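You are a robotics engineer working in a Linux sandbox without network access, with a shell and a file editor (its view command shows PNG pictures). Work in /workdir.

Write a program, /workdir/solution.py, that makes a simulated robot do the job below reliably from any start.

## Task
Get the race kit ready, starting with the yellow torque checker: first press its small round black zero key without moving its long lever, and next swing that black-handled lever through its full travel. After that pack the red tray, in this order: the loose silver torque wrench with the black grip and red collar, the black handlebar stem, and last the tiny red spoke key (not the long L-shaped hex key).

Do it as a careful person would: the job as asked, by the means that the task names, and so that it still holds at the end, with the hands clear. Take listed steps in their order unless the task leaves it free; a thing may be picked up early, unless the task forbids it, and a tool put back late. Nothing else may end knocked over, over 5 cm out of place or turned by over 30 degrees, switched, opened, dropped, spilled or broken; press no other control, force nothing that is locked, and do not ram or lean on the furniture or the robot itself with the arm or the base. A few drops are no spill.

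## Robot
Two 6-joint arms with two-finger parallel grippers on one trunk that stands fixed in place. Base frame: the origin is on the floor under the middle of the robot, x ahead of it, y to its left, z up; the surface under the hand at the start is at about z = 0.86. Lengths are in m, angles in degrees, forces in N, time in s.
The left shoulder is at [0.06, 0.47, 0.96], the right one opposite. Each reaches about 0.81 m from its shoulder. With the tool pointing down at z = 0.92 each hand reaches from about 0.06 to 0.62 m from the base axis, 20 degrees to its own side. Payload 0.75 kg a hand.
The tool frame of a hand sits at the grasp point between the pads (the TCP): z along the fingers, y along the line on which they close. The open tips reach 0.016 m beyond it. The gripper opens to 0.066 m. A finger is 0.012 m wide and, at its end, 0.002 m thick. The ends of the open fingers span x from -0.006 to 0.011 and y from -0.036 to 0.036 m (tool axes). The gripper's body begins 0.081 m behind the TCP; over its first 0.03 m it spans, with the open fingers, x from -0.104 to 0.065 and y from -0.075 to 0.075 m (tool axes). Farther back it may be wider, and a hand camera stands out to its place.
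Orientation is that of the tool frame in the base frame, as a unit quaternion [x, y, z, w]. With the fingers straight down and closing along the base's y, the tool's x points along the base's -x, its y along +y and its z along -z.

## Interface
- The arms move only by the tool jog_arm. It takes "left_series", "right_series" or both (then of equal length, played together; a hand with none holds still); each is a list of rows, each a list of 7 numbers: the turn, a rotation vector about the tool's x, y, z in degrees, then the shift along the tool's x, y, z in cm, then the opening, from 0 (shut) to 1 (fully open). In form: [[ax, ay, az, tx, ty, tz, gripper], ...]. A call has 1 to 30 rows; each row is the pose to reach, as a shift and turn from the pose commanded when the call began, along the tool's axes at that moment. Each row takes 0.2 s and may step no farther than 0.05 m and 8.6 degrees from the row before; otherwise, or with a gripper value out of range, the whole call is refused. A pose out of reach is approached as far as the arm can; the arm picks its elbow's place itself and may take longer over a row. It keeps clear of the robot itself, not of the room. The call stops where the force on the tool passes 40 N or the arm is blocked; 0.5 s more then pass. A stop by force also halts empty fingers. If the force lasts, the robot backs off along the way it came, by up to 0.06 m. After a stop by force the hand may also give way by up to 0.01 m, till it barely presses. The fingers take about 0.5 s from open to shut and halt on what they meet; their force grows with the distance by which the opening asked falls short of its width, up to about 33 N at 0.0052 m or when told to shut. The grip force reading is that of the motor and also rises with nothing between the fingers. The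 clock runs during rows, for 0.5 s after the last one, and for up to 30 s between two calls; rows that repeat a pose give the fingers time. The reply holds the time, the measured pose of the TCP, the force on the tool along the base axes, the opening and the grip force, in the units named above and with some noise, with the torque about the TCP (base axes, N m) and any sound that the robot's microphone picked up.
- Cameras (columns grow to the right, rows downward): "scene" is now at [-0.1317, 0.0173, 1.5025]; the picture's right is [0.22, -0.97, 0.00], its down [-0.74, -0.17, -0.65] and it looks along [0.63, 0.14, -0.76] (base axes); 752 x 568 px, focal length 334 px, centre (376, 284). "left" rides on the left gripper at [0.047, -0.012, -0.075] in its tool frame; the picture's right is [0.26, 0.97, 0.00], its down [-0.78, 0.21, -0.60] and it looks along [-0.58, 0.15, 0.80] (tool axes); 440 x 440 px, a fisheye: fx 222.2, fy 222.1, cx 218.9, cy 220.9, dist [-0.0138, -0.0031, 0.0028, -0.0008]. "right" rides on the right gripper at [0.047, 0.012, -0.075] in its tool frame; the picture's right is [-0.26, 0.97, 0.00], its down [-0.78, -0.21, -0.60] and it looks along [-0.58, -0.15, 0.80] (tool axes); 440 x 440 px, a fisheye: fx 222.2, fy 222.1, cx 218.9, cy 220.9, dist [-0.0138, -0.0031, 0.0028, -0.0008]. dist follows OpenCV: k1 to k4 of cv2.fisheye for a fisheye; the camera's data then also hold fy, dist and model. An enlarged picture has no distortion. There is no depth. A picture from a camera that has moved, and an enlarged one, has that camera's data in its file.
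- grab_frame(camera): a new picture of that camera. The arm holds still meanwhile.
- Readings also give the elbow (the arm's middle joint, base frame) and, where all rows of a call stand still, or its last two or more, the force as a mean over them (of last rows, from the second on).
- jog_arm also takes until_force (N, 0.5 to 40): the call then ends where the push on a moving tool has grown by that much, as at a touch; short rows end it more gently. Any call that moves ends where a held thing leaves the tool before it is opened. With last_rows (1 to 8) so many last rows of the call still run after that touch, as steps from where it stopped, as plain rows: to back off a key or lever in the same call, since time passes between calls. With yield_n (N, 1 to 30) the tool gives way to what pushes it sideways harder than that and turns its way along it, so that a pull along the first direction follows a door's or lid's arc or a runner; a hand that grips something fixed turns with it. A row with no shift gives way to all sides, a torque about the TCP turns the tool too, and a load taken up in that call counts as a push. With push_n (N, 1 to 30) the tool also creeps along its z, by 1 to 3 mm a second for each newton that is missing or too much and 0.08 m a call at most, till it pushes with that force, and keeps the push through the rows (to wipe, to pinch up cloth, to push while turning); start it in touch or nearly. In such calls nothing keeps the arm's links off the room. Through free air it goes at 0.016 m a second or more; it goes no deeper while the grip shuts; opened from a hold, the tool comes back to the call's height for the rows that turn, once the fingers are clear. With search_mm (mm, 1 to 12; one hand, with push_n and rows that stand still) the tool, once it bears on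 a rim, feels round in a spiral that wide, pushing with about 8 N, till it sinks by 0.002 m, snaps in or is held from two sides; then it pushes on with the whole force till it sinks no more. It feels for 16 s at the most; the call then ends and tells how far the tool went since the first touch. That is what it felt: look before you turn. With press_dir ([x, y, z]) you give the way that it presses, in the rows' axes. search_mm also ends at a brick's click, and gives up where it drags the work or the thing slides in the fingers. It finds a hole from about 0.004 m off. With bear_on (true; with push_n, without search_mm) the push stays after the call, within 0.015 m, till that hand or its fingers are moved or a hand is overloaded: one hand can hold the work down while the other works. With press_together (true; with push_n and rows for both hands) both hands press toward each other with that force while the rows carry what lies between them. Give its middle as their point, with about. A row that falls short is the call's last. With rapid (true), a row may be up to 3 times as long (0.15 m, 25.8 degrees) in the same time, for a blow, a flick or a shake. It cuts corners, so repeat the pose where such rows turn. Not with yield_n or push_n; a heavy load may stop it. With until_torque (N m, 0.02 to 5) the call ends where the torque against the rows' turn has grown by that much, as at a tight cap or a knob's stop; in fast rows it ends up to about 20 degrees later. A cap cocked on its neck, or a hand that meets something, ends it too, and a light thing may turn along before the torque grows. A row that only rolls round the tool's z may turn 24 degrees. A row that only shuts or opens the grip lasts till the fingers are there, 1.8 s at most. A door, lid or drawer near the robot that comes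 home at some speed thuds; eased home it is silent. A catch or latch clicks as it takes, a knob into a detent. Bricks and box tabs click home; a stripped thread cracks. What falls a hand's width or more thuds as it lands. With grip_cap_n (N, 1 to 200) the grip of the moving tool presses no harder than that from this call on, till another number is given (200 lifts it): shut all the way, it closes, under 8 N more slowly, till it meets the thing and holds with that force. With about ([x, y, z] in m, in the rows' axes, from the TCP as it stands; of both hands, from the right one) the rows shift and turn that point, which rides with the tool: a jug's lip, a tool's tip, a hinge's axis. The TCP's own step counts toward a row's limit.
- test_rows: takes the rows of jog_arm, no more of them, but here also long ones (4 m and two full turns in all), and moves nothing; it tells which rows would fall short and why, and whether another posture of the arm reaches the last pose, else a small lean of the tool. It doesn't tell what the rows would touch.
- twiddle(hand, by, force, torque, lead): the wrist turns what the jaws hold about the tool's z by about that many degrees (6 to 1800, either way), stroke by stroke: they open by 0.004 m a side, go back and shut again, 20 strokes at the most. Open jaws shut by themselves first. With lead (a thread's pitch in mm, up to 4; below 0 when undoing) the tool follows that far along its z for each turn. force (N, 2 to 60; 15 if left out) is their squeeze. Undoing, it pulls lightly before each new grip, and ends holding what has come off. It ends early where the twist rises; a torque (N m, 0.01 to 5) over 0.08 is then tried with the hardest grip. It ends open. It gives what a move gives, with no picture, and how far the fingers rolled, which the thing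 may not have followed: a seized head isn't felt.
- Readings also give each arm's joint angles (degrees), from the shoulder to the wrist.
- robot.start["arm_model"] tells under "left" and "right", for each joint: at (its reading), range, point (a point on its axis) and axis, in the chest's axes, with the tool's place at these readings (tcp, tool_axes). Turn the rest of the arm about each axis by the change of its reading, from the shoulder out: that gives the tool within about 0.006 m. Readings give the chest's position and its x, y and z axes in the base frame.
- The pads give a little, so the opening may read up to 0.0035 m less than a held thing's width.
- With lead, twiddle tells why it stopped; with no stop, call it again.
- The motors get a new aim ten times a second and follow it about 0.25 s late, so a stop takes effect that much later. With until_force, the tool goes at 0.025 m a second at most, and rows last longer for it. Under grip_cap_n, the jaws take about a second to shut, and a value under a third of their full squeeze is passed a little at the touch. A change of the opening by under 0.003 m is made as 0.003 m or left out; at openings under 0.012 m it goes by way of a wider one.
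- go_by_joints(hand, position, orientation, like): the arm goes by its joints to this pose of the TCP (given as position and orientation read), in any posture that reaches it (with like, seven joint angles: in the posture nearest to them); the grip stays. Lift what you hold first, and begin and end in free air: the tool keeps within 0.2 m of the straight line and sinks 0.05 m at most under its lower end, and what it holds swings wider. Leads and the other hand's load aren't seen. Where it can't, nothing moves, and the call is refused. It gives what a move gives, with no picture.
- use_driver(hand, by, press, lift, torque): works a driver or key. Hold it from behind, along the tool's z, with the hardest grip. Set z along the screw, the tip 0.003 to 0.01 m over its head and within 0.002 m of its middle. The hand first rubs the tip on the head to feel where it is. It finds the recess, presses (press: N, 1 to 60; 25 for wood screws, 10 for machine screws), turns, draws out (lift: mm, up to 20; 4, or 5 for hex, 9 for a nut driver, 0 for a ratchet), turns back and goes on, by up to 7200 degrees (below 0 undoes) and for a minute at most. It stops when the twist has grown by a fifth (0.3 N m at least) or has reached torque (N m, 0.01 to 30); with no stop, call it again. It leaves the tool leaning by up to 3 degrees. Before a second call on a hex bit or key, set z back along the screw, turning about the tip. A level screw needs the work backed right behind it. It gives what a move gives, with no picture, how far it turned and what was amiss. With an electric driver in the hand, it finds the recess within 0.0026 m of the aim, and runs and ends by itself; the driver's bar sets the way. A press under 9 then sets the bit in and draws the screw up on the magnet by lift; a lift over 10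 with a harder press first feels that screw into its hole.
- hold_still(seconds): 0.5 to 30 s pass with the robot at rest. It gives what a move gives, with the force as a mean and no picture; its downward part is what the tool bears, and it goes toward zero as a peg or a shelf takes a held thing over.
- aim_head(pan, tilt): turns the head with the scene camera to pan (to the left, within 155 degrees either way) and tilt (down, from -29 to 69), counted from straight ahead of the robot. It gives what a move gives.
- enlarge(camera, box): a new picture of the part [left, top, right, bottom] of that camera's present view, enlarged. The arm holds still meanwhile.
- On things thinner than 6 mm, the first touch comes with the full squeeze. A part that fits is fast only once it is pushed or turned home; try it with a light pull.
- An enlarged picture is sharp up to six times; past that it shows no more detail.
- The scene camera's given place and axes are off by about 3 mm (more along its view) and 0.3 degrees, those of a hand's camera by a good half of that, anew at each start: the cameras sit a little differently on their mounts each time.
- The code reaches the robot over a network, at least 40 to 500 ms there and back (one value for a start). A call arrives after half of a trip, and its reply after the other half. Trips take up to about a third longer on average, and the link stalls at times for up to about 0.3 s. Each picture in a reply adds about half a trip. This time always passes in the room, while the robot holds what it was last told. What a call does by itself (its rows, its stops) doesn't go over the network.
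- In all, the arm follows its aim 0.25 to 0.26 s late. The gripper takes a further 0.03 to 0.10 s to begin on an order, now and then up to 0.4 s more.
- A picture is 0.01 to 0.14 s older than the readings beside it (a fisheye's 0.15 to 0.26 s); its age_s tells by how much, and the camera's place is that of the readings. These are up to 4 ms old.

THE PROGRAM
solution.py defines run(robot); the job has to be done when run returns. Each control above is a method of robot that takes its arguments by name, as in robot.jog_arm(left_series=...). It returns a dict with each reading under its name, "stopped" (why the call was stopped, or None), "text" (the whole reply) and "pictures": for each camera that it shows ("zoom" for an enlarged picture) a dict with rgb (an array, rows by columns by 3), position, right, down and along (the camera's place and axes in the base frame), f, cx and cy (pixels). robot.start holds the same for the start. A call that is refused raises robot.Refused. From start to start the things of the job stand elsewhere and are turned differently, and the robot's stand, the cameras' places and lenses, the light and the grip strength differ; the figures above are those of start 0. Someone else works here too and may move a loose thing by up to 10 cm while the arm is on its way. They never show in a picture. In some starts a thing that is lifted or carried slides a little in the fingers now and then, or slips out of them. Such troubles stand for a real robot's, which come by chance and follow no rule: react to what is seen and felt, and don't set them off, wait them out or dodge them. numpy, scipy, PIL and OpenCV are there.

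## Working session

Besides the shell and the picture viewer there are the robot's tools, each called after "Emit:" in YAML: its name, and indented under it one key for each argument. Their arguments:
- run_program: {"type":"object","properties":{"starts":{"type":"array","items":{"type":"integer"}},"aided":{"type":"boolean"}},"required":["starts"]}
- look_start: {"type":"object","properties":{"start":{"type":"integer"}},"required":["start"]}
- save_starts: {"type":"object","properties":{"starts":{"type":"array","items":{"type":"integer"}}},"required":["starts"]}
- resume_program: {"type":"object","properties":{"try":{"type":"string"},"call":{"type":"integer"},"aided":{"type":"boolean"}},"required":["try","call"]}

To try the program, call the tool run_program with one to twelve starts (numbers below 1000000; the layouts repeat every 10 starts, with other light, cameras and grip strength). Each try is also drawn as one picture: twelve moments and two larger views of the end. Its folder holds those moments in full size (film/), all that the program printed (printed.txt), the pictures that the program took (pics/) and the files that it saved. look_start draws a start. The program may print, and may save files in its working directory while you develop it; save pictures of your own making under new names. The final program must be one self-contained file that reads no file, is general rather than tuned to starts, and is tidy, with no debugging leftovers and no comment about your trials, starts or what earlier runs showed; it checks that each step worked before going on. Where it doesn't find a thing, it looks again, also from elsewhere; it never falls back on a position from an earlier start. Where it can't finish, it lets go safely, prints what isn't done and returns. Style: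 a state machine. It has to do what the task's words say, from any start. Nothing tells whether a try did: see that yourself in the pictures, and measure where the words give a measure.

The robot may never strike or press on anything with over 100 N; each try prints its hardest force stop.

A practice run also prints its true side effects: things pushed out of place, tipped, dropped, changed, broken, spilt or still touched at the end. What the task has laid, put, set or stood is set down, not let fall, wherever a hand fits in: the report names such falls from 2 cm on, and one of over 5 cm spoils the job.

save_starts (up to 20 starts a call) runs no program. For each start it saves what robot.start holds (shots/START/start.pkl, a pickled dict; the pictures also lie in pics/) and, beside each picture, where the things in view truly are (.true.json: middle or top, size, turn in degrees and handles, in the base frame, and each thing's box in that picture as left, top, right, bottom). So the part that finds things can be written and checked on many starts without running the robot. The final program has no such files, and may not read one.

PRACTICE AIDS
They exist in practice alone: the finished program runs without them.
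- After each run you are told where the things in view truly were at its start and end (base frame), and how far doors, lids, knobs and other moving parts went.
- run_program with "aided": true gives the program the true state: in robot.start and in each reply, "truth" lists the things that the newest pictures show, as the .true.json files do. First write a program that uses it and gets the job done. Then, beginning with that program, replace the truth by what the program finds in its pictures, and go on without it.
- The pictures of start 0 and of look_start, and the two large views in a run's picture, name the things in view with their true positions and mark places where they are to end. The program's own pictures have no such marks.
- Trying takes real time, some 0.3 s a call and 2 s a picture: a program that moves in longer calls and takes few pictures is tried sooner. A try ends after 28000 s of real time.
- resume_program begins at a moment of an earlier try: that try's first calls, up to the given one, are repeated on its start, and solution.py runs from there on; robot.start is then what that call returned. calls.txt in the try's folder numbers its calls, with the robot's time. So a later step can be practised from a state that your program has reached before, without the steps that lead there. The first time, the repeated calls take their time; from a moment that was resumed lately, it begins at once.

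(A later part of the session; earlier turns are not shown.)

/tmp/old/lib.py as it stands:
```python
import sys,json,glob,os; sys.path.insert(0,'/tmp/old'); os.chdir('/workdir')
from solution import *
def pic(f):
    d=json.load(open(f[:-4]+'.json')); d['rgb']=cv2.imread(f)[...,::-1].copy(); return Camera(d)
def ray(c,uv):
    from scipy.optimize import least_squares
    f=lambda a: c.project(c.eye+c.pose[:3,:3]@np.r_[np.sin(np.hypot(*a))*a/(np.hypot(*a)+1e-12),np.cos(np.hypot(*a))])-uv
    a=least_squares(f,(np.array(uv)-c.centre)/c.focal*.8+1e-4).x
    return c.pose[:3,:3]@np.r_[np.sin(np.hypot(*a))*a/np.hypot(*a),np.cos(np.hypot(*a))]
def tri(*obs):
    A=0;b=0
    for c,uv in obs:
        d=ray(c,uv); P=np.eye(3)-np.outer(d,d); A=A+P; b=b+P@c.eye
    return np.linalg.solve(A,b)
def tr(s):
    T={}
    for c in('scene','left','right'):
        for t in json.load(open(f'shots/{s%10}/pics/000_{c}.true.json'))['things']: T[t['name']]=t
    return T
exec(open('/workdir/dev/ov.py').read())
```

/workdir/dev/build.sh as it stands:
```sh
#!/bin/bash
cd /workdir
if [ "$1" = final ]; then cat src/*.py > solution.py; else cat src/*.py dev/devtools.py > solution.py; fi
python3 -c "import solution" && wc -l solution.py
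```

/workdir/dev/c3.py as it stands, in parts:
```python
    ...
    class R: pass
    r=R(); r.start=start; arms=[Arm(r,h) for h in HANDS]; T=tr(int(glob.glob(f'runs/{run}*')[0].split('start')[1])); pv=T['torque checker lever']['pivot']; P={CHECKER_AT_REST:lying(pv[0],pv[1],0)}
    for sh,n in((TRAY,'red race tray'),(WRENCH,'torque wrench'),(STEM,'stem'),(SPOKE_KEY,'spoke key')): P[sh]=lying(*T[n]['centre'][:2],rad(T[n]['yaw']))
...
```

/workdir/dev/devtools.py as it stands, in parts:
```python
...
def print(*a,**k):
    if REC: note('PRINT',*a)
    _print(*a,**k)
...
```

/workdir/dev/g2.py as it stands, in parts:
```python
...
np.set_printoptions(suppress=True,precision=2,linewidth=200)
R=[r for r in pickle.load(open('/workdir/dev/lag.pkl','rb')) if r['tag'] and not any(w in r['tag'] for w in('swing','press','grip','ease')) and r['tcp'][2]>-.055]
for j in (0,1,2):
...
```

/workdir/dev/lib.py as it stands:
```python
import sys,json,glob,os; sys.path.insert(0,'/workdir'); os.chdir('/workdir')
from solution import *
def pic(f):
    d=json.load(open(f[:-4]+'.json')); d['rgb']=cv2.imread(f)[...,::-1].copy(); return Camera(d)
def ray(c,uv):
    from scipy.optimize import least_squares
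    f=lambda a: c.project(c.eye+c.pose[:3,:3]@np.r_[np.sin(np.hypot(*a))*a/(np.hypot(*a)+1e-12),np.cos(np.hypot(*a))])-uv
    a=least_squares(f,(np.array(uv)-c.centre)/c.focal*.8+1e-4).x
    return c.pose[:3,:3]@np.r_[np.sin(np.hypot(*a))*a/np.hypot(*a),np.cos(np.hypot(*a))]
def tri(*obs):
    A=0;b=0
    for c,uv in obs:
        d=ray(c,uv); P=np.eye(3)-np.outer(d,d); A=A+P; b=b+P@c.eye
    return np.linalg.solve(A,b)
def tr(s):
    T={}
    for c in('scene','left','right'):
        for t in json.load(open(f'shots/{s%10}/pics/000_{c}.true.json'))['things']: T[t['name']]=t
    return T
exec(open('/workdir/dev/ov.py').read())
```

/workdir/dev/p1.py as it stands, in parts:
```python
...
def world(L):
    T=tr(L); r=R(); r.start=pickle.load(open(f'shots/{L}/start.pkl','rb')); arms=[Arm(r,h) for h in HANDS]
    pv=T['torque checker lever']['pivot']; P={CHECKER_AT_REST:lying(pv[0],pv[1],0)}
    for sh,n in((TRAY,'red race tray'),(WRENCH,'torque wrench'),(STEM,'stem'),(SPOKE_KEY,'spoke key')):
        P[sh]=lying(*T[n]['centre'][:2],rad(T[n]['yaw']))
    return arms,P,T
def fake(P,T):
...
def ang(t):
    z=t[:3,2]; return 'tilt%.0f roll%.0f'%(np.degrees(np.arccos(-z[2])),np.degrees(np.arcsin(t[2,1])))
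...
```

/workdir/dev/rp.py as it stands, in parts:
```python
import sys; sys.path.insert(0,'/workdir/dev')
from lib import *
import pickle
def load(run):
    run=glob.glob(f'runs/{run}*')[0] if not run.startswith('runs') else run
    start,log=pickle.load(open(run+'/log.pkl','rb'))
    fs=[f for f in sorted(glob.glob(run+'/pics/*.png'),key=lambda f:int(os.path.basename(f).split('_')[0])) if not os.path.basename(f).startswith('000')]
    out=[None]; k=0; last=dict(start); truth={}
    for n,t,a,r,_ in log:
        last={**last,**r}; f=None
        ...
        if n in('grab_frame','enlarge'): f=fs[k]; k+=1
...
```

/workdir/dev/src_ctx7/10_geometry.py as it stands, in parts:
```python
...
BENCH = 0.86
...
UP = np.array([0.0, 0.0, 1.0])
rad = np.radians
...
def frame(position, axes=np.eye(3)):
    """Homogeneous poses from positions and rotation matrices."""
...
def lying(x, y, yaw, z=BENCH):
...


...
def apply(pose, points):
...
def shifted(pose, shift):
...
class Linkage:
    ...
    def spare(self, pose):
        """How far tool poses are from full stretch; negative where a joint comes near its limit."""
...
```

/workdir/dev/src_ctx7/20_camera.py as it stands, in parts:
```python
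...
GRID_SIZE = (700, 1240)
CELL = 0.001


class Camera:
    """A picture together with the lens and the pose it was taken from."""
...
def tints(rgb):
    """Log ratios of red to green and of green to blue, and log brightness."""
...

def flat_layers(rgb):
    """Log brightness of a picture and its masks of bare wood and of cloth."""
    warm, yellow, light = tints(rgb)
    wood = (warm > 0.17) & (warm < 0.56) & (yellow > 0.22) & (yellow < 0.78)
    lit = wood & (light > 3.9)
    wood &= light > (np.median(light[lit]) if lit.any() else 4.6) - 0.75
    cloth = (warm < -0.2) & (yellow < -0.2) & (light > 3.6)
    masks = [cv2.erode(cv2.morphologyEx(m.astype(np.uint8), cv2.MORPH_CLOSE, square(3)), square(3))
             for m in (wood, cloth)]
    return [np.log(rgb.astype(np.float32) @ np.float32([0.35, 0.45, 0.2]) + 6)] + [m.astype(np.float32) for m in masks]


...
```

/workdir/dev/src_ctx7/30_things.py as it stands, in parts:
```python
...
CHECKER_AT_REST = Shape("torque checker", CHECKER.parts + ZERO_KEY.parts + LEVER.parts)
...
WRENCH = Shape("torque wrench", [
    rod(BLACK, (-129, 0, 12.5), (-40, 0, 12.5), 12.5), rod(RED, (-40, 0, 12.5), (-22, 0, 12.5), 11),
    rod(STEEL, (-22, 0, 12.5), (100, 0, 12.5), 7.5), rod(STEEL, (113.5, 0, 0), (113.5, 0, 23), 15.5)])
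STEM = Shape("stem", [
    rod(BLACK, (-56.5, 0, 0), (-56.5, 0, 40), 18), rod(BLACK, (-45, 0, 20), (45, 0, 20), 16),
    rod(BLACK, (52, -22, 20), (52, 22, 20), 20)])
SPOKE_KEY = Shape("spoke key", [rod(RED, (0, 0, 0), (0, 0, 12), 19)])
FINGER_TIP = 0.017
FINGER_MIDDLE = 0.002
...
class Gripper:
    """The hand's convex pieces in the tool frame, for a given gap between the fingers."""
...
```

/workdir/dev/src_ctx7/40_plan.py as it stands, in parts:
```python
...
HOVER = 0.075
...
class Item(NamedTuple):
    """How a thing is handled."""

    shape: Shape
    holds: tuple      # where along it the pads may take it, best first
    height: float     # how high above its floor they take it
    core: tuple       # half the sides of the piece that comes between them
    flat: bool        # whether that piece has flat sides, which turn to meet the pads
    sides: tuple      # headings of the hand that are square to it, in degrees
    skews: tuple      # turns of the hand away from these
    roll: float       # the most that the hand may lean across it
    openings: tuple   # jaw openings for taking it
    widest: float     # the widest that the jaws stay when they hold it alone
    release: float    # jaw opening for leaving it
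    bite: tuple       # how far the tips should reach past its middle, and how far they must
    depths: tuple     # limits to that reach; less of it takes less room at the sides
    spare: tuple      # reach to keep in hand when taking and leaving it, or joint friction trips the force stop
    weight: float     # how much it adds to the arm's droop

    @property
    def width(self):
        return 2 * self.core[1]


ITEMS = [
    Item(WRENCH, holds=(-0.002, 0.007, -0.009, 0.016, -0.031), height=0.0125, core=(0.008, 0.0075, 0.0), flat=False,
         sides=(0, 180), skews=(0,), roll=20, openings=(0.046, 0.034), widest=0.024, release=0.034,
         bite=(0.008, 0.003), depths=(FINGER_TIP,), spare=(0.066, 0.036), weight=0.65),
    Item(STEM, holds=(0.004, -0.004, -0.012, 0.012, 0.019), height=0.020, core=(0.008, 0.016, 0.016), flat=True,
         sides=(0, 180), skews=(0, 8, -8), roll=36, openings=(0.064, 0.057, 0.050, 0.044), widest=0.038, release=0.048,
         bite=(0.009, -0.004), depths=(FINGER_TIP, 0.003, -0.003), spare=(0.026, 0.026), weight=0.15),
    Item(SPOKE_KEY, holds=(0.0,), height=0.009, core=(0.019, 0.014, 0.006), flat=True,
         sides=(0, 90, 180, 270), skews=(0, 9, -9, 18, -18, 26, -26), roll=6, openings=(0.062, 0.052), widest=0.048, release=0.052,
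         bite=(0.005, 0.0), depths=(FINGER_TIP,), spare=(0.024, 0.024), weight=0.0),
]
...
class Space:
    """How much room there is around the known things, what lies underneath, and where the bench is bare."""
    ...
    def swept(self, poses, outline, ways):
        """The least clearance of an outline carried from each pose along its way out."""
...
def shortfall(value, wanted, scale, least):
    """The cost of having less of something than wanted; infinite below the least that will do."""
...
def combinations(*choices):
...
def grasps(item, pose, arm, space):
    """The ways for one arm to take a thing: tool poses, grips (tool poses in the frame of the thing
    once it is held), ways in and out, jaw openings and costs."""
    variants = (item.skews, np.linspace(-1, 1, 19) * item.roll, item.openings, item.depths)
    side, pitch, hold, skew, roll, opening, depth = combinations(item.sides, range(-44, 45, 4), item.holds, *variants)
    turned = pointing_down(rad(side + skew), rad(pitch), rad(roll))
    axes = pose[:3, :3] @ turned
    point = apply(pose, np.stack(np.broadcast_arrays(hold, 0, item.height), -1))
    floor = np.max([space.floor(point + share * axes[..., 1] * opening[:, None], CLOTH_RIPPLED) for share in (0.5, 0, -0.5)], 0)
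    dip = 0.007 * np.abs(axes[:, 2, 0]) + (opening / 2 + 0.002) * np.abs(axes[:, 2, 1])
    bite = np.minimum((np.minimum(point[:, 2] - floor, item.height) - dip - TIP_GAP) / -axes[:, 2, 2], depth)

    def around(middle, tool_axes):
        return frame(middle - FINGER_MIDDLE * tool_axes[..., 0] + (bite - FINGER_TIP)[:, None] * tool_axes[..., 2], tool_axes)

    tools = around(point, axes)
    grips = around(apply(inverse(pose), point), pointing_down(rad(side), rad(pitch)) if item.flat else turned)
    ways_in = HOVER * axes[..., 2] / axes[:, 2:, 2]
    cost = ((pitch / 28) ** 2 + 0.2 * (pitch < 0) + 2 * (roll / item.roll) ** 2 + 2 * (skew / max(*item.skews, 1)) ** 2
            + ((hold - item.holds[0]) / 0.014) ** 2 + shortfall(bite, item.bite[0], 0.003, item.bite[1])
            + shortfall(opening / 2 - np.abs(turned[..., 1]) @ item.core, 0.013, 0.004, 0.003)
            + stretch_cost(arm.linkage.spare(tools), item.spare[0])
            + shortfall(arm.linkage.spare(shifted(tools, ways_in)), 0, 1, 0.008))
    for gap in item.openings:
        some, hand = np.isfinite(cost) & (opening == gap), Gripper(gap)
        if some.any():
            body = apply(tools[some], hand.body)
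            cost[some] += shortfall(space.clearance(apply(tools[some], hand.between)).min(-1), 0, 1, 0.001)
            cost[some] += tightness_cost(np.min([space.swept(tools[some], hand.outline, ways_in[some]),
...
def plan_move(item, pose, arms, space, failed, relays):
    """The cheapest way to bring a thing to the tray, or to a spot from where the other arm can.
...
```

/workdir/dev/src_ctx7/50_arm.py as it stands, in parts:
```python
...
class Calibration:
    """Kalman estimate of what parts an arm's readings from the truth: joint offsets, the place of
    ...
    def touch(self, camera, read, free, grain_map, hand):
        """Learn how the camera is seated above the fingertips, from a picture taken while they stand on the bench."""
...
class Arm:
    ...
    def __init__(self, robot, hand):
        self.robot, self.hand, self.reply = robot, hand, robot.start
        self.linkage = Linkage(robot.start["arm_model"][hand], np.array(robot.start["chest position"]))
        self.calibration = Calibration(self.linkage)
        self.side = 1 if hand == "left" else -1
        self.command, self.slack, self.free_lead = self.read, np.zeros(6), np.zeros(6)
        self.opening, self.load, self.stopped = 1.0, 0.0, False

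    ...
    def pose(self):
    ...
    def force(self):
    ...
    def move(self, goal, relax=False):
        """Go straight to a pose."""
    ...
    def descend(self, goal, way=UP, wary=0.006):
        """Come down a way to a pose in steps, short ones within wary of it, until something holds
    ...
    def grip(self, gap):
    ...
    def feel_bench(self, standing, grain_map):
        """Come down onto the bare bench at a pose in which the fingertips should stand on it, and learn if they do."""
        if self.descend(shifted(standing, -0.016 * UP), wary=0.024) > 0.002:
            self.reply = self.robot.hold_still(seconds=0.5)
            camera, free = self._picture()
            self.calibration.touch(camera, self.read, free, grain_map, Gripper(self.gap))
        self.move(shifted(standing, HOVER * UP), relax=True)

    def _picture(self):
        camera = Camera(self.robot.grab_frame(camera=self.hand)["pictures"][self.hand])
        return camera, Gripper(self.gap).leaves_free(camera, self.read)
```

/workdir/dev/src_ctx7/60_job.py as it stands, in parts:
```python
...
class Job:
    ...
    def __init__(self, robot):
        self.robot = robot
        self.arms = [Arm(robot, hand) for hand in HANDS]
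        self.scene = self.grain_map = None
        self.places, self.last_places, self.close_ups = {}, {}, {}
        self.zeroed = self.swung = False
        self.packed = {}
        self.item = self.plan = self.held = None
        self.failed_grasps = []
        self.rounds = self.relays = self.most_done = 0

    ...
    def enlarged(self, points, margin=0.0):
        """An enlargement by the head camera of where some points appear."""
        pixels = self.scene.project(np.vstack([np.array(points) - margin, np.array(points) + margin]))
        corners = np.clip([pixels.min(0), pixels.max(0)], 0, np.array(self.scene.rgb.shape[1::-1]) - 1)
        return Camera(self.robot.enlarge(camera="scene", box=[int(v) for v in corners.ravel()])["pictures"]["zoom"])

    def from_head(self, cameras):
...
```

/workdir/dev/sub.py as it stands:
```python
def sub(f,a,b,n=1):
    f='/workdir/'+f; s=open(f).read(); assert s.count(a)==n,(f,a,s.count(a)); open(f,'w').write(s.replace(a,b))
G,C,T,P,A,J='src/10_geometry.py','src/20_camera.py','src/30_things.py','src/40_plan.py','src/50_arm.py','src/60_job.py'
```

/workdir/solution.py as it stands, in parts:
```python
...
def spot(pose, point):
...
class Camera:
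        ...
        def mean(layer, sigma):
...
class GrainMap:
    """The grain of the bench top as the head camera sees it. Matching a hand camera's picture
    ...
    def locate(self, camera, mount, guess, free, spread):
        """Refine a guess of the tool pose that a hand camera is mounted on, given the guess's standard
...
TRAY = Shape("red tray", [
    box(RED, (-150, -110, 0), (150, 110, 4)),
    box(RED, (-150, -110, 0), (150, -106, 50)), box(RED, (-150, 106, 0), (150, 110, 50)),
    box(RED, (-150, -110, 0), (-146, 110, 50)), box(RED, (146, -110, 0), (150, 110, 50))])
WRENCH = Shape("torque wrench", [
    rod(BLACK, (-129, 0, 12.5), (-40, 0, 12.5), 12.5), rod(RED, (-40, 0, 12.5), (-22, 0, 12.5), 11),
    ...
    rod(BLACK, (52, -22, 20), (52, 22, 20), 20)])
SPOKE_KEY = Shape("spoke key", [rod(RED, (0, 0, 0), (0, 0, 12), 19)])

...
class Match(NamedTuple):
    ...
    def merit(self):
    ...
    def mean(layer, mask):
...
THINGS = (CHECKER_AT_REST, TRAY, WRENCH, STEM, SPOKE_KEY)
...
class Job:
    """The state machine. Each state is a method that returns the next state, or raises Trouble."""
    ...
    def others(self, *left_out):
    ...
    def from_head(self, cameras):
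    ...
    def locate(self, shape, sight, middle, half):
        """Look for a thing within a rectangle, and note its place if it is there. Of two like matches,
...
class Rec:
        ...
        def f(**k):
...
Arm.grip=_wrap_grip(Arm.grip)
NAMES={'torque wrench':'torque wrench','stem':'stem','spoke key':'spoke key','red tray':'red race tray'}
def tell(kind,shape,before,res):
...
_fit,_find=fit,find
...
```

View /workdir/view/m.png

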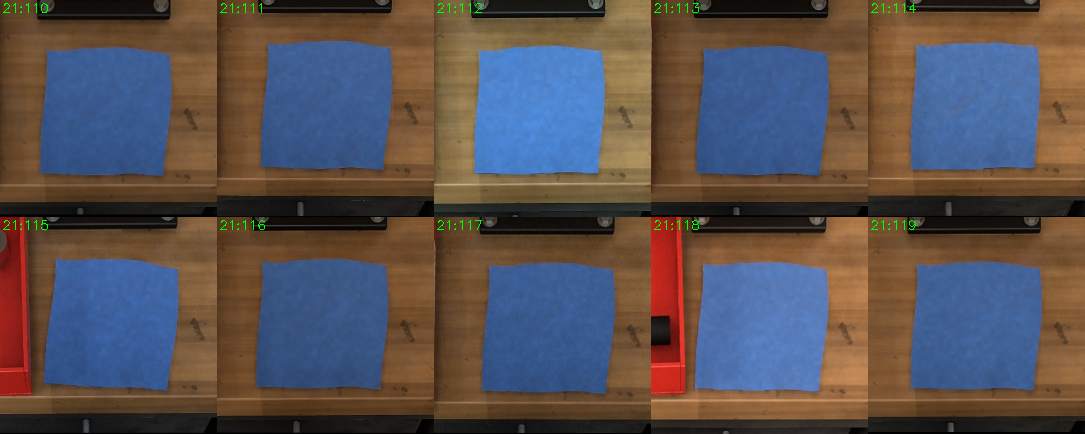

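```bash
cd /workdir/dev && cat > /tmp/e.py <<'EOF'
import sys; sys.path.insert(0,'/workdir/dev')
from sub import *
# white balance
sub(C,'''CELL = 0.001

''','''CELL = 0.001
WOOD_TINT = np.array([0.32, 0.44])

''')
sub(C,'''def flat_layers(rgb):''','''class WhiteBalance:
    """Rids one camera's pictures of their colour cast, as told by the bench's wood in the first of them."""

    def __init__(self):
        self.gains = None

    def corrected(self, picture):
        if self.gains is None:
            *ratios, light = tints(picture["rgb"])
            lit, wood = np.stack(ratios, -1)[light > 3.9], WOOD_TINT
            for reach in (0.3, 0.2, 0.15):
                near = lit[(np.abs(lit - wood) < reach).all(-1)]
                wood = np.median(near, 0) if len(near) > 1000 else wood
            warm, yellow = WOOD_TINT - wood
            self.gains = np.exp(np.float32([warm, 0, -yellow]) - (warm - yellow) / 3)
        return Camera({**picture, "rgb": picture["rgb"] * self.gains})


def flat_layers(rgb):''')
sub(A,'''        self.calibration = Calibration(self.linkage)
''','''        self.calibration, self.white_balance = Calibration(self.linkage), WhiteBalance()
''')
sub(A,'''camera = Camera(self.robot.grab_frame(camera=self.hand)["pictures"][self.hand])''','''camera = self.white_balance.corrected(self.robot.grab_frame(camera=self.hand)["pictures"][self.hand])''')
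sub(J,'''        self.scene = self.grain_map = None
''','''        self.white_balance = WhiteBalance()
        self.scene = self.grain_map = None
''')
sub(J,'''        return Camera(self.robot.enlarge(camera="scene", box=[int(v) for v in corners.ravel()])["pictures"]["zoom"])
''','''        reply = self.robot.enlarge(camera="scene", box=[int(v) for v in corners.ravel()])
        return self.white_balance.corrected(reply["pictures"]["zoom"])
''')
# gentle touch
sub(A,'''        """Come down onto the bare bench at a pose in which the fingertips should stand on it, and learn if they do."""
        if self.descend(shifted(standing, -0.016 * UP), wary=0.024) > 0.002:
            self.reply = self.robot.hold_still(seconds=0.5)
            camera, free = self._picture()
            self.calibration.touch(camera, self.read, free, grain_map, Gripper(self.gap))
        self.move(shifted(standing, HOVER * UP), relax=True)
''','''        """Touch the bare bench lightly at a pose in which the fingertips should stand on it, and learn if they do."""
        self.descend(shifted(standing, 0.005 * UP))
        free_force = self.force[2]
        for _ in range(14):
            self.move(shifted(standing, (self.pose[2, 3] - standing[2, 3] - 0.0015) * UP))
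            free_force = max(free_force, self.force[2]) if self.pose[2, 3] > standing[2, 3] + 0.004 else free_force
            if self.force[2] > free_force + 6 or self.stopped:
                self.reply = self.robot.hold_still(seconds=0.5)
                camera, free = self._picture()
                self.calibration.touch(camera, self.read, free, grain_map, Gripper(self.gap))
                break
        self.move(shifted(standing, HOVER * UP), relax=True)
''')
# key grasps
sub(P,'''    roll: float       # the most that the hand may lean across it
''','''    rolls: range      # how the hand may lean across it
''')
sub(P,'''    depths: tuple     # limits to that reach; less of it takes less room at the sides
''','''    depths: tuple     # limits to that reach; less of it takes less room at the sides
    setbacks: tuple   # how far short of its middle a slanting hand may stay
''')
sub(P,'''         sides=(0, 180), skews=(0,), roll=20, openings=(0.046, 0.034), widest=0.024, release=0.034,
         bite=(0.008, 0.003), depths=(FINGER_TIP,), spare=(0.066, 0.036), weight=0.65),''','''         sides=(0, 180), skews=(0,), rolls=range(-20, 21, 2),
         openings=(0.046, 0.034), widest=0.024, release=0.034,
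         bite=(0.008, 0.003), depths=(FINGER_TIP,), setbacks=(0.0,), spare=(0.066, 0.036), weight=0.65),''')
sub(P,'''         sides=(0, 180), skews=(0, 8, -8), roll=36, openings=(0.064, 0.057, 0.050, 0.044), widest=0.038, release=0.048,
         bite=(0.009, -0.004), depths=(FINGER_TIP, 0.003, -0.003), spare=(0.026, 0.026), weight=0.15),''','''         sides=(0, 180), skews=(0, 8, -8), rolls=range(-36, 37, 4),
         openings=(0.064, 0.057, 0.050, 0.044), widest=0.038, release=0.048,
         bite=(0.009, -0.004), depths=(FINGER_TIP, 0.003, -0.003), setbacks=(0.0,), spare=(0.026, 0.026), weight=0.15),''')
sub(P,'''         sides=(0, 90, 180, 270), skews=(0, 9, -9, 18, -18, 26, -26), roll=6, openings=(0.062, 0.052), widest=0.048, release=0.052,
         bite=(0.005, 0.0), depths=(FINGER_TIP,), spare=(0.024, 0.024), weight=0.0),''','''         sides=(0, 90, 180, 270), skews=range(-45, 45, 9), rolls=range(-6, 7, 2),
         openings=(0.062, 0.054), widest=0.048, release=0.052,
         bite=(0.005, 0.0), depths=(FINGER_TIP,), setbacks=(0.0, 0.006, 0.012), spare=(0.024, 0.024), weight=0.0),''')
sub(P,'''    variants = (item.skews, np.linspace(-1, 1, 19) * item.roll, item.openings, item.depths)
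    side, pitch, hold, skew, roll, opening, depth = combinations(item.sides, range(-44, 45, 4), item.holds, *variants)
''','''    variants = (item.skews, item.rolls, item.openings, item.depths, item.setbacks)
    side, pitch, hold, skew, roll, opening, depth, setback = combinations(
        item.sides, range(-48, 49, 4), item.holds, *variants)
''')
sub(P,'''        return frame(middle - FINGER_MIDDLE * tool_axes[..., 0] + (bite - FINGER_TIP)[:, None] * tool_axes[..., 2], tool_axes)
''','''        along = (bite - FINGER_TIP)[:, None] - np.outer(setback, [1, 1, 0])
        return frame(middle - FINGER_MIDDLE * tool_axes[..., 0] + along * tool_axes[..., 2], tool_axes)
''')
sub(P,'''    cost = ((pitch / 28) ** 2 + 0.2 * (pitch < 0) + 2 * (roll / item.roll) ** 2 + 2 * (skew / max(*item.skews, 1)) ** 2
            + ((hold - item.holds[0]) / 0.014) ** 2 + shortfall(bite, item.bite[0], 0.003, item.bite[1])
''','''    cost = ((pitch / 28) ** 2 + shortfall(-np.abs(pitch), -40, 3, -90) + 0.2 * (pitch < 0)
            + 2 * (roll / max(item.rolls)) ** 2 + (rad(skew) * item.shape.radius / 0.0065) ** 2
            + ((hold - item.holds[0]) / 0.014) ** 2 + (setback / 0.005) ** 2
            + shortfall(bite, item.bite[0], 0.003, item.bite[1])
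''')
EOF
python3 /tmp/e.py && ./build.sh && cat > p9.py <<'EOF'
from p1 import *
arms,P,T=world(8); P[WRENCH]=lying(.336,.144,rad(92),.004); P[STEM]=lying(.416,.181,rad(92),.004); del P[SPOKE_KEY]
g,eye=fake(P,T); sp=Space(list(P.items()),g,eye); pv=P[CHECKER_AT_REST][:3,3]; item=ITEMS[2]
for rel,yaw in zip(((20,-162),(-24,-104),(23,-129),(11,-174),(-13,-107),(27,-107),(37,-139),(25,-184)),(-39,-57,-57,-57,-94,-94,-40,-40)):
    t0=time.time(); pl=plan_move(item,lying(pv[0]+rel[0]/1e3,pv[1]+rel[1]/1e3,rad(yaw)),arms,sp,[],0)
    if pl is None: print(rel,'NO PLAN'); continue
    a=pl.arm; print(rel,a.hand[0],'relay' if pl.relay else 'tray ','cost %.1f'%pl.cost,ang(pl.tool),'open %.0f'%(pl.opening*1e3),'spare %.0f'%(1e3*a.linkage.spare(pl.tool)),'room %.0f'%(1e3*sp.swept(pl.tool,Gripper(pl.opening).outline,pl.way_in)),'tips %.1f'%(1e3*(apply(pl.tool,Gripper(pl.opening).outline)[:,2].min()-BENCH)),'tcp',pl.grip[:3,3]*1e3,'out',pl.way_out*1e3,'%.1fs'%(time.time()-t0))
EOF
python3 p9.py
```

```text
1964 solution.py
(20, -162) r tray  cost 18.3 tilt44 roll0 open 62 spare 151 room 6 tips 1.3 tcp [-16.6   0.   20.5] out [-45.5  36.9  75. ] 1.6s
(-24, -104) r tray  cost 21.3 tilt32 roll4 open 54 spare 141 room 2 tips 1.5 tcp [-0.  -9.7 23.2] out [-20.4 -11.9  75. ] 1.9s
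(23, -129) r tray  cost 31.7 tilt48 roll0 open 62 spare 155 room 3 tips 1.3 tcp [ -0.  -18.2  20.1] out [-82.8  -8.7  75. ] 1.4s
(11, -174) r tray  cost 13.7 tilt44 roll0 open 62 spare 157 room 6 tips 1.3 tcp [-0.  -8.3 20.5] out [-72.3   3.8  75. ] 1.9s
(-13, -107) r tray  cost 23.7 tilt32 roll6 open 54 spare 134 room 3 tips 1.5 tcp [ -0.  -10.3  24.2] out [-21.9  -9.5  75. ] 1.8s
(27, -107) NO PLAN
(37, -139) NO PLAN
(25, -184) r tray  cost 23.6 tilt48 roll0 open 62 spare 162 room 4 tips 1.3 tcp [-13.8   0.   20.1] out [-83.1   5.8  75. ] 1.6s
```

```bash
cd /workdir/dev && cat > w2.py <<'EOF'
from rp import *
import solution
N={TRAY:'red race tray',WRENCH:'torque wrench',STEM:'stem',SPOKE_KEY:'spoke key'}
def raw(f):
    d=json.load(open(f[:-4]+'.json')); d['rgb']=cv2.imread(f)[...,::-1].copy(); return d
for run in sys.argv[1:]:
    run=glob.glob('runs/*_start'+run)[0]; start,L=load(run); T=tr(int(run.split('start')[1])); s=run[5:].replace('_start',':')
    ks=[k for k in range(1,len(L)) if L[k].name=='enlarge'][:3]
    for wb in(0,1):
        class R: pass
        r=R(); r.start=start; j=Job(r)
        for a in j.arms: a.reply=L[ks[0]].reply
        tiles=[j.white_balance.corrected(raw(L[k].file)) if wb else pic(L[k].file) for k in ks]
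        sight,j.grain_map=j.from_head(tiles),GrainMap(tiles); s+=' | bare %.2f'%j.grain_map.bare.mean()
        for sh in THINGS:
            ok=Job.locate(j,sh,sight,(j.grain_map.front+.235,0),(.21,.52))
            if not ok: s+=' MISSING'; continue
            p=j.places[sh]; m=solution._fit(sh,p,[sight],j.others(sh)); t=np.array(T[N[sh]]['centre'][:2] if sh in N else T['torque checker lever']['pivot'][:2])
            e=np.linalg.norm((spot(p,sh.middle) if sh in N else p[:3,3])[:2]-t)
            s+=' %.2f/%.0f'%(m.merit(),e*1e3)
    print(s,flush=True)
EOF
python3 w2.py 112 48 21 55 69 78 > /tmp/a.txt & python3 w2.py 37 38 80 109 36 102 116 > /tmp/b.txt; wait; cat /tmp/a.txt /tmp/b.txt
```

```text
Traceback (most recent call last):
  File "/workdir/dev/w2.py", line 16, in <module>
    ok=Job.locate(j,sh,sight,(j.grain_map.front+.235,0),(.21,.52))
  File "/workdir/solution.py", line 1922, in _wlocate
    p=j.places[shape]; m=[r for r in q if np.allclose(r.pose[:3,3],p[:3,3])]; tell('found',shape,None,(p,*(m[-1][1:] if m else (0,0))))
                                                                              ~~~~^^^^^^^^^^^^^^^^^^^^^^^^^^^^^^^^^^^^^^^^^^^^^^^^^^^^^
  File "/workdir/solution.py", line 1905, in tell
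    p,q,v=res; t=REC.truth.get(NAMES.get(shape.name)); s=''
                 ^^^^^^^^^
AttributeError: 'NoneType' object has no attribute 'truth'
Traceback (most recent call last):
  File "/workdir/dev/w2.py", line 16, in <module>
    ok=Job.locate(j,sh,sight,(j.grain_map.front+.235,0),(.21,.52))
  File "/workdir/solution.py", line 1922, in _wlocate
    p=j.places[shape]; m=[r for r in q if np.allclose(r.pose[:3,3],p[:3,3])]; tell('found',shape,None,(p,*(m[-1][1:] if m else (0,0))))
                                                                              ~~~~^^^^^^^^^^^^^^^^^^^^^^^^^^^^^^^^^^^^^^^^^^^^^^^^^^^^^
  File "/workdir/solution.py", line 1905, in tell
    p,q,v=res; t=REC.truth.get(NAMES.get(shape.name)); s=''
                 ^^^^^^^^^
AttributeError: 'NoneType' object has no attribute 'truth'
```

```bash
cd /workdir/dev && sed -i 's/^import solution$/import solution; solution.REC=SimpleNamespace(truth={},log=[])/' w2.py; python3 w2.py 112 48 21 55 69 78 > /tmp/a.txt & python3 w2.py 37 38 80 109 36 102 116 > /tmp/b.txt; wait; cat /tmp/a.txt /tmp/b.txt
```

```text
021:112 | bare 0.40 0.85/3 0.96/5 0.80/1 0.90/4 0.98/3 | bare 0.54 0.81/3 0.97/4 0.83/1 0.89/4 0.99/3
012:48 | bare 0.54 0.85/9 0.98/5 0.83/8 0.91/7 0.99/8 | bare 0.54 0.81/9 0.99/5 0.83/8 0.93/7 1.00/8
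011:21 | bare 0.56 0.85/1 0.96/2 0.83/2 0.88/1 0.98/3 | bare 0.56 0.81/1 0.96/1 0.83/2 0.87/0 0.98/3
013:55 | bare 0.56 0.85/7 0.97/5 0.90/5 0.89/7 1.00/5 | bare 0.56 0.82/7 0.97/4 0.84/5 0.88/6 1.00/6
015:69 | bare 0.57 0.88/2 0.96/1 0.88/2 0.87/1 0.97/1 | bare 0.57 0.85/2 0.96/1 0.85/1 0.84/0 0.97/1
015:78 | bare 0.54 0.84/5 0.99/4 0.84/5 0.93/4 1.00/5 | bare 0.54 0.84/5 0.99/4 0.83/5 0.93/4 1.00/5
011:37 | bare 0.58 0.69/3 0.97/7 0.67/4 0.82/6 0.99/4 | bare 0.57 0.79/3 0.97/6 0.77/2 0.87/5 0.99/4
012:38 | bare 0.54 0.74/5 0.99/5 0.79/4 0.90/6 1.00/3 | bare 0.54 0.81/6 0.99/5 0.83/4 0.92/5 1.00/3
018:80 | bare 0.56 0.78/2 0.95/5 0.75/1 0.90/3 0.99/2 | bare 0.56 0.82/2 0.96/5 0.82/1 0.92/3 0.99/2
019:109 | bare 0.56 0.77/3 0.96/3 0.81/4 0.79/1 0.97/2 | bare 0.56 0.82/3 0.96/3 0.84/4 0.81/1 0.97/2
011:36 | bare 0.57 0.82/6 0.97/4 0.79/5 0.88/5 1.00/5 | bare 0.57 0.83/6 0.97/4 0.81/5 0.88/5 1.00/5
019:102 | bare 0.54 0.81/3 0.98/2 0.81/1 0.86/3 0.99/1 | bare 0.54 0.81/3 0.98/1 0.84/2 0.87/3 0.99/1
021:116 | bare 0.57 0.78/8 0.99/8 0.77/5 0.87/7 1.00/6 | bare 0.56 0.82/8 0.99/8 0.83/5 0.88/8 1.00/6
```

```bash
cd /workdir && sed -i 's/WOOD_TINT = np.array(\[0.32, 0.44\])/WOOD_TINT = np.array([0.31, 0.43])/' src/20_camera.py && cat src/10_geometry.py && awk 'length>120 {print FILENAME":"FNR": "$0}' src/*.py | sed 's#src/##'
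```

```text
from contextlib import suppress
from enum import Enum, auto
from types import SimpleNamespace
from typing import NamedTuple

import cv2
import numpy as np
from scipy.spatial.transform import Rotation

BENCH = 0.86
HANDS = ("right", "left")
UP = np.array([0.0, 0.0, 1.0])
rad = np.radians


class Trouble(Exception):
    """A step did not work out; the state machine looks again and decides anew."""


# ---------------------------------------------------------------- geometry

def rot(vector):
    return Rotation.from_rotvec(vector).as_matrix()


def rotvec(matrix):
    return Rotation.from_matrix(matrix).as_rotvec()


def about(axis, angle):
    """Rotation matrices about coordinate axis 0, 1 or 2 for any array of angles."""
    angle = np.asarray(angle, float)
    i, j = (axis + 1) % 3, (axis + 2) % 3
    out = np.zeros(angle.shape + (3, 3))
    out[..., axis, axis] = 1
    out[..., i, i] = out[..., j, j] = np.cos(angle)
    out[..., j, i] = np.sin(angle)
    out[..., i, j] = -np.sin(angle)
    return out


def frame(position, axes=np.eye(3)):
    """Homogeneous poses from positions and rotation matrices."""
    position = np.asarray(position, float)
    shape = np.broadcast_shapes(position.shape[:-1], axes.shape[:-2])
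    out = np.zeros(shape + (4, 4))
    out[..., :3, :3], out[..., :3, 3], out[..., 3, 3] = axes, position, 1
    return out


def lying(x, y, yaw, z=BENCH):
    return frame(np.stack(np.broadcast_arrays(x, y, z), -1), about(2, yaw))


def inverse(pose):
    back = np.swapaxes(pose[..., :3, :3], -1, -2)
    return frame(-(back @ pose[..., :3, 3:])[..., 0], back)


def apply(pose, points):
    return np.asarray(points, float) @ np.swapaxes(pose[..., :3, :3], -1, -2) + pose[..., None, :3, 3]


def spot(pose, point):
    return pose[..., :3, :3] @ np.asarray(point, float) + pose[..., :3, 3]


def shifted(pose, shift):
    out = pose.copy()
    out[..., :3, 3] += shift
    return out


def nudged(pose, change):
    """The pose after a shift and a turn about its own origin, both in base axes."""
    return frame(pose[:3, 3] + change[:3], rot(change[3:]) @ pose[:3, :3])


def offset(pose, other):
    """The change that nudges one pose into the other."""
    return np.r_[other[:3, 3] - pose[:3, 3], rotvec(other[:3, :3] @ pose[:3, :3].T)]


def heading(pose):
    return np.arctan2(pose[..., 1, 0], pose[..., 0, 0])


def wrapped(angle, period=2 * np.pi):
    return (angle + period / 2) % period - period / 2


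def pointing_down(yaw, pitch=0.0, roll=0.0):
    """Tool axes with the fingers down. The hand camera trails behind the heading yaw;
    pitch swings the tips ahead and roll swings them to the left."""
    return about(2, yaw) @ about(0, roll) @ about(1, -np.asarray(pitch)) @ np.diag([-1.0, 1.0, -1.0])


def straight(start, end, step=0.03, turn=rad(6)):
    """Evenly spaced poses after start, up to and including end."""
    change = offset(start, end)
    count = int(np.ceil(max(np.linalg.norm(change[:3]) / step, np.linalg.norm(change[3:]) / turn, 1)))
    return [nudged(start, change * (i + 1) / count) for i in range(count)]


class Linkage:
    """Closed-form kinematics of one arm: base, shoulder and elbow joints and a ball wrist."""

    TOOL = about(1, -np.pi / 2) @ np.diag([-1.0, 1.0, -1.0])

    def __init__(self, model, chest):
        shoulder, elbow, wrist = (np.array(model["point"][i]) for i in (1, 3, 5))
        self.shoulder = shoulder + chest
        self.upper = np.linalg.norm(elbow - shoulder)
        self.fore = np.linalg.norm(wrist - elbow)
        self.hand = np.linalg.norm(np.array(model["tcp"]) - wrist)
        self.limits = rad([model["range"][i][1] for i in (4, 5, 6)])

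    def joints(self, pose):
        """Joint angles for tool poses, and how far the arm is from being stretched."""
        wrist = pose[..., :3, 3] - self.hand * pose[..., :3, 2] - self.shoulder
        out, span = np.hypot(wrist[..., 0], wrist[..., 1]), np.linalg.norm(wrist, axis=-1)
        base, dip = np.arctan2(wrist[..., 1], wrist[..., 0]), np.arctan2(-wrist[..., 2], out)
        a, b = self.upper, self.fore
        upper = dip - np.arccos(np.clip((a * a + span * span - b * b) / (2 * a * span), -1, 1))
        fore = dip + np.arccos(np.clip((b * b + span * span - a * a) / (2 * b * span), -1, 1))
        w = about(1, -fore) @ about(2, -base) @ pose[..., :3, :3] @ self.TOOL.T
        angles = np.stack([base, upper, fore - upper, np.arctan2(w[..., 1, 0], -w[..., 2, 0]),
                           np.arccos(np.clip(w[..., 0, 0], -1, 1)), np.arctan2(w[..., 0, 1], w[..., 0, 2])], -1)
        return angles, a + b - span

    def chain(self, angles):
        """The tool pose for joint angles, with a point on each joint's axis and that axis."""
        base = about(2, angles[..., 0])
        upper, fore = base @ about(1, angles[..., 1]), base @ about(1, angles[..., 1] + angles[..., 2])
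        rolled = fore @ about(0, angles[..., 3])
        axes = rolled @ about(1, angles[..., 4]) @ about(0, angles[..., 5]) @ self.TOOL
        elbow = self.shoulder + self.upper * upper[..., 0]
        wrist = elbow + self.fore * fore[..., 0]
        shoulder = np.broadcast_to(self.shoulder, elbow.shape)
        return (frame(wrist + self.hand * axes[..., 2], axes),
                np.stack([shoulder, shoulder, elbow, wrist, wrist, wrist], -2),
                np.stack([base[..., 2], base[..., 1], base[..., 1], fore[..., 0], rolled[..., 1], axes[..., 2]], -2))

    def spare(self, pose):
        """How far tool poses are from full stretch; negative where a joint comes near its limit."""
        angles, spare = self.joints(pose)
        wrist = np.abs(angles[..., 3:])
        free = ((wrist < self.limits - rad([95, 3, 12])).all(-1) & (wrist[..., 1] > rad(20))
                & (spare < 0.40) & (np.abs(angles[..., 0]) < rad(100)))
        return np.where(free, spare, -1.0)

    def within_reach(self, pose, spare=0.003):
        """Tool poses drawn in towards the shoulder, at their height, as far as the reach demands."""
        wrist = pose[..., :3, 3] - self.hand * pose[..., :3, 2] - self.shoulder
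        most = np.sqrt((self.upper + self.fore - spare) ** 2 - wrist[..., 2] ** 2)
        excess = np.maximum(1 - most / np.hypot(wrist[..., 0], wrist[..., 1]), 0)
        return shifted(pose, -excess[..., None] * wrist * [1, 1, 0])

    def arc(self, start, end, rise=0.0):
        """Close-set poses between two tool poses that keep the joints within range, arched by rise.
        The arm swings about its base mostly while it is drawn in, but does not bow back towards the bench's edge."""
        (first, spare_first), (last, spare_last) = self.joints(start), self.joints(end)
        share = np.linspace(0, 1, 161)
        shares = np.tile(share[:, None], 6)
        shares[:, 0] += np.clip((spare_first - spare_last) / 0.05, -1, 1) * share * (1 - share)
        path = self.chain(first + shares * (last - first))[0]
        arch = np.minimum(1, 5 * np.minimum(share, 1 - share))
        line = np.linspace(start[:3, 3], end[:3, 3], len(share))
        path[:, 0, 3], path[:, 2, 3] = np.maximum(path[:, 0, 3], line[:, 0]), line[:, 2] + rise * arch
        return self.within_reach(path, np.minimum(spare_first + share * (spare_last - spare_first) + 0.03 * arch, 0.055))


def paced(path, step, turn=rad(6)):
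    """Rows picked from a close-set path, with a gentle start and end."""
    moves = np.linalg.norm(np.diff(path[:, :3, 3], axis=0), axis=1)
    turns = np.linalg.norm(rotvec(path[1:, :3, :3] @ np.swapaxes(path[:-1, :3, :3], 1, 2)), axis=1)
    effort = np.r_[0, np.cumsum(np.maximum(moves / step, turns / turn))]
    count = int(np.ceil(effort[-1]))
    marks = (np.arange(count) + 0.5) * effort[-1] / max(count, 1)
    return list(path[np.searchsorted(effort, marks)]) + [path[-1]]
10_geometry.py:170:         return self.within_reach(path, np.minimum(spare_first + share * (spare_last - spare_first) + 0.03 * arch, 0.055))
30_things.py:250:     pairs = [s * units[i] + t * units[j] for i in range(count) for j in range(i) for s in (0.7, -0.7) for t in (0.7, -0.7)]
30_things.py:323:     """Poses of a long thing that look alike from an eye: flat, and with either or both ends as high as the tray's rim."""
30_things.py:351:     shade = sight.sample([np.log(blur(c.rgb[..., 0].astype(np.float32), 0.6) + 6) for c in sight.cameras], view.points)[0]
40_plan.py:8: BEHIND_CHECKER = Shape("back of the bench", [box(ANY, (105, -100, 0), (300, 600, 40)), box(ANY, (165, -100, 0), (300, 600, 200))])
40_plan.py:9: FAR_CORNERS = Shape("far corners", [box(ANY, (470, 450, 80), (800, 700, 300)), box(ANY, (470, -700, 80), (800, -450, 300))])
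40_plan.py:100:         self.room = np.full(np.round(np.r_[np.array(GRID_SIZE) * CELL, 0.17] / self.STEP).astype(int), self.FAR, np.float16)
40_plan.py:101:         kept_clear = [(FAR_CORNERS, lying(0, 0, 0))] + [(BEHIND_CHECKER, pose) for shape, pose in things if shape is CHECKER_AT_REST]
40_plan.py:125:         return np.min([self.clearance(points + share * ways[..., None, :]).min(-1) for share in (0, 0.2, 0.45, 0.7, 1)], 0)
40_plan.py:168:     floor = np.max([space.floor(point + share * axes[..., 1] * opening[:, None], CLOTH_RIPPLED) for share in (0.5, 0, -0.5)], 0)
40_plan.py:217:     cost = shortfall(room, 0.024, 0.007, 0.004) + shortfall(np.linalg.norm(poses[:, :2, 3] - origin[:2, 3], axis=1), 0.05, 0.005, 0)
40_plan.py:235:     cost = shortfall(room, 0.02, 0.012, 0) + 2 * on_cloth + shortfall(poses[:, 0, 3] - space.grain_map.front, 0.16, 0.05, 0)
40_plan.py:331:         room = np.min([space.swept(starts, hand, push), space.swept(starts, hand, HOVER * UP), space.swept(ends, hand, HOVER * UP),
40_plan.py:333:         spares = [np.min([arm.linkage.spare(shifted(tools, rise * UP)) for tools in (starts, ends) for rise in (0, HOVER)], 0)
40_plan.py:336:         in_the_clear = space.swept(pose, item.shape.outline, distance * way) > min(space.swept(pose, item.shape.outline, 0 * way), 0) - 0.008
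50_arm.py:47:         spread = np.sqrt(np.diag(effects @ self.covariance @ effects.T) + self.SCATTER ** 2) * (2.0 if self.views else 1.0)
50_arm.py:50:                                               np.diag(self.SCATTER ** 2) + 4 * np.linalg.inv(found[1] + 1e-3 * np.eye(6)), 40)
50_arm.py:58:         found = grain_map.locate(camera, inverse(read) @ camera.pose, nudged(read, effects @ self.state), free, self.GIVE)
60_job.py:150:             match = max(match, *find(TRAY, sight, self.others(TRAY, self.item.shape) + load, before[:3, 3], 0.13), key=Match.merit)
60_job.py:153:         change = lying(*match.pose[:2, 3], heading(before) + wrapped(heading(match.pose) - heading(before), np.pi)) @ inverse(before)
60_job.py:164:         outline = np.vstack([Gripper(arm.gap).outline] + ([apply(self.held, self.item.shape.outline)] if loaded else []))
60_job.py:168:             path = route(arm.linkage, arm.pose, goal, outline, space, rise) if space else arm.linkage.arc(arm.pose, goal, rise)
60_job.py:213:         tiles = [self.enlarged([[x, y + dy, BENCH] for x in (0.18, 0.78) for dy in (-0.18, 0.18)]) for y in (0, -0.33, 0.33)]
60_job.py:221:         """Show each hand camera the bench until the hand's true pose is known, and let the fingertips feel its height."""
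60_job.py:259:         if self.item and self.rounds > 3 and self.item.shape in self.places and self.in_tray(self.item.shape, self.places[self.item.shape]):
60_job.py:351:         self.plan = plan_move(self.item, self.places[shape], self.arms, self.space(shape), self.failed_grasps, self.relays)
```

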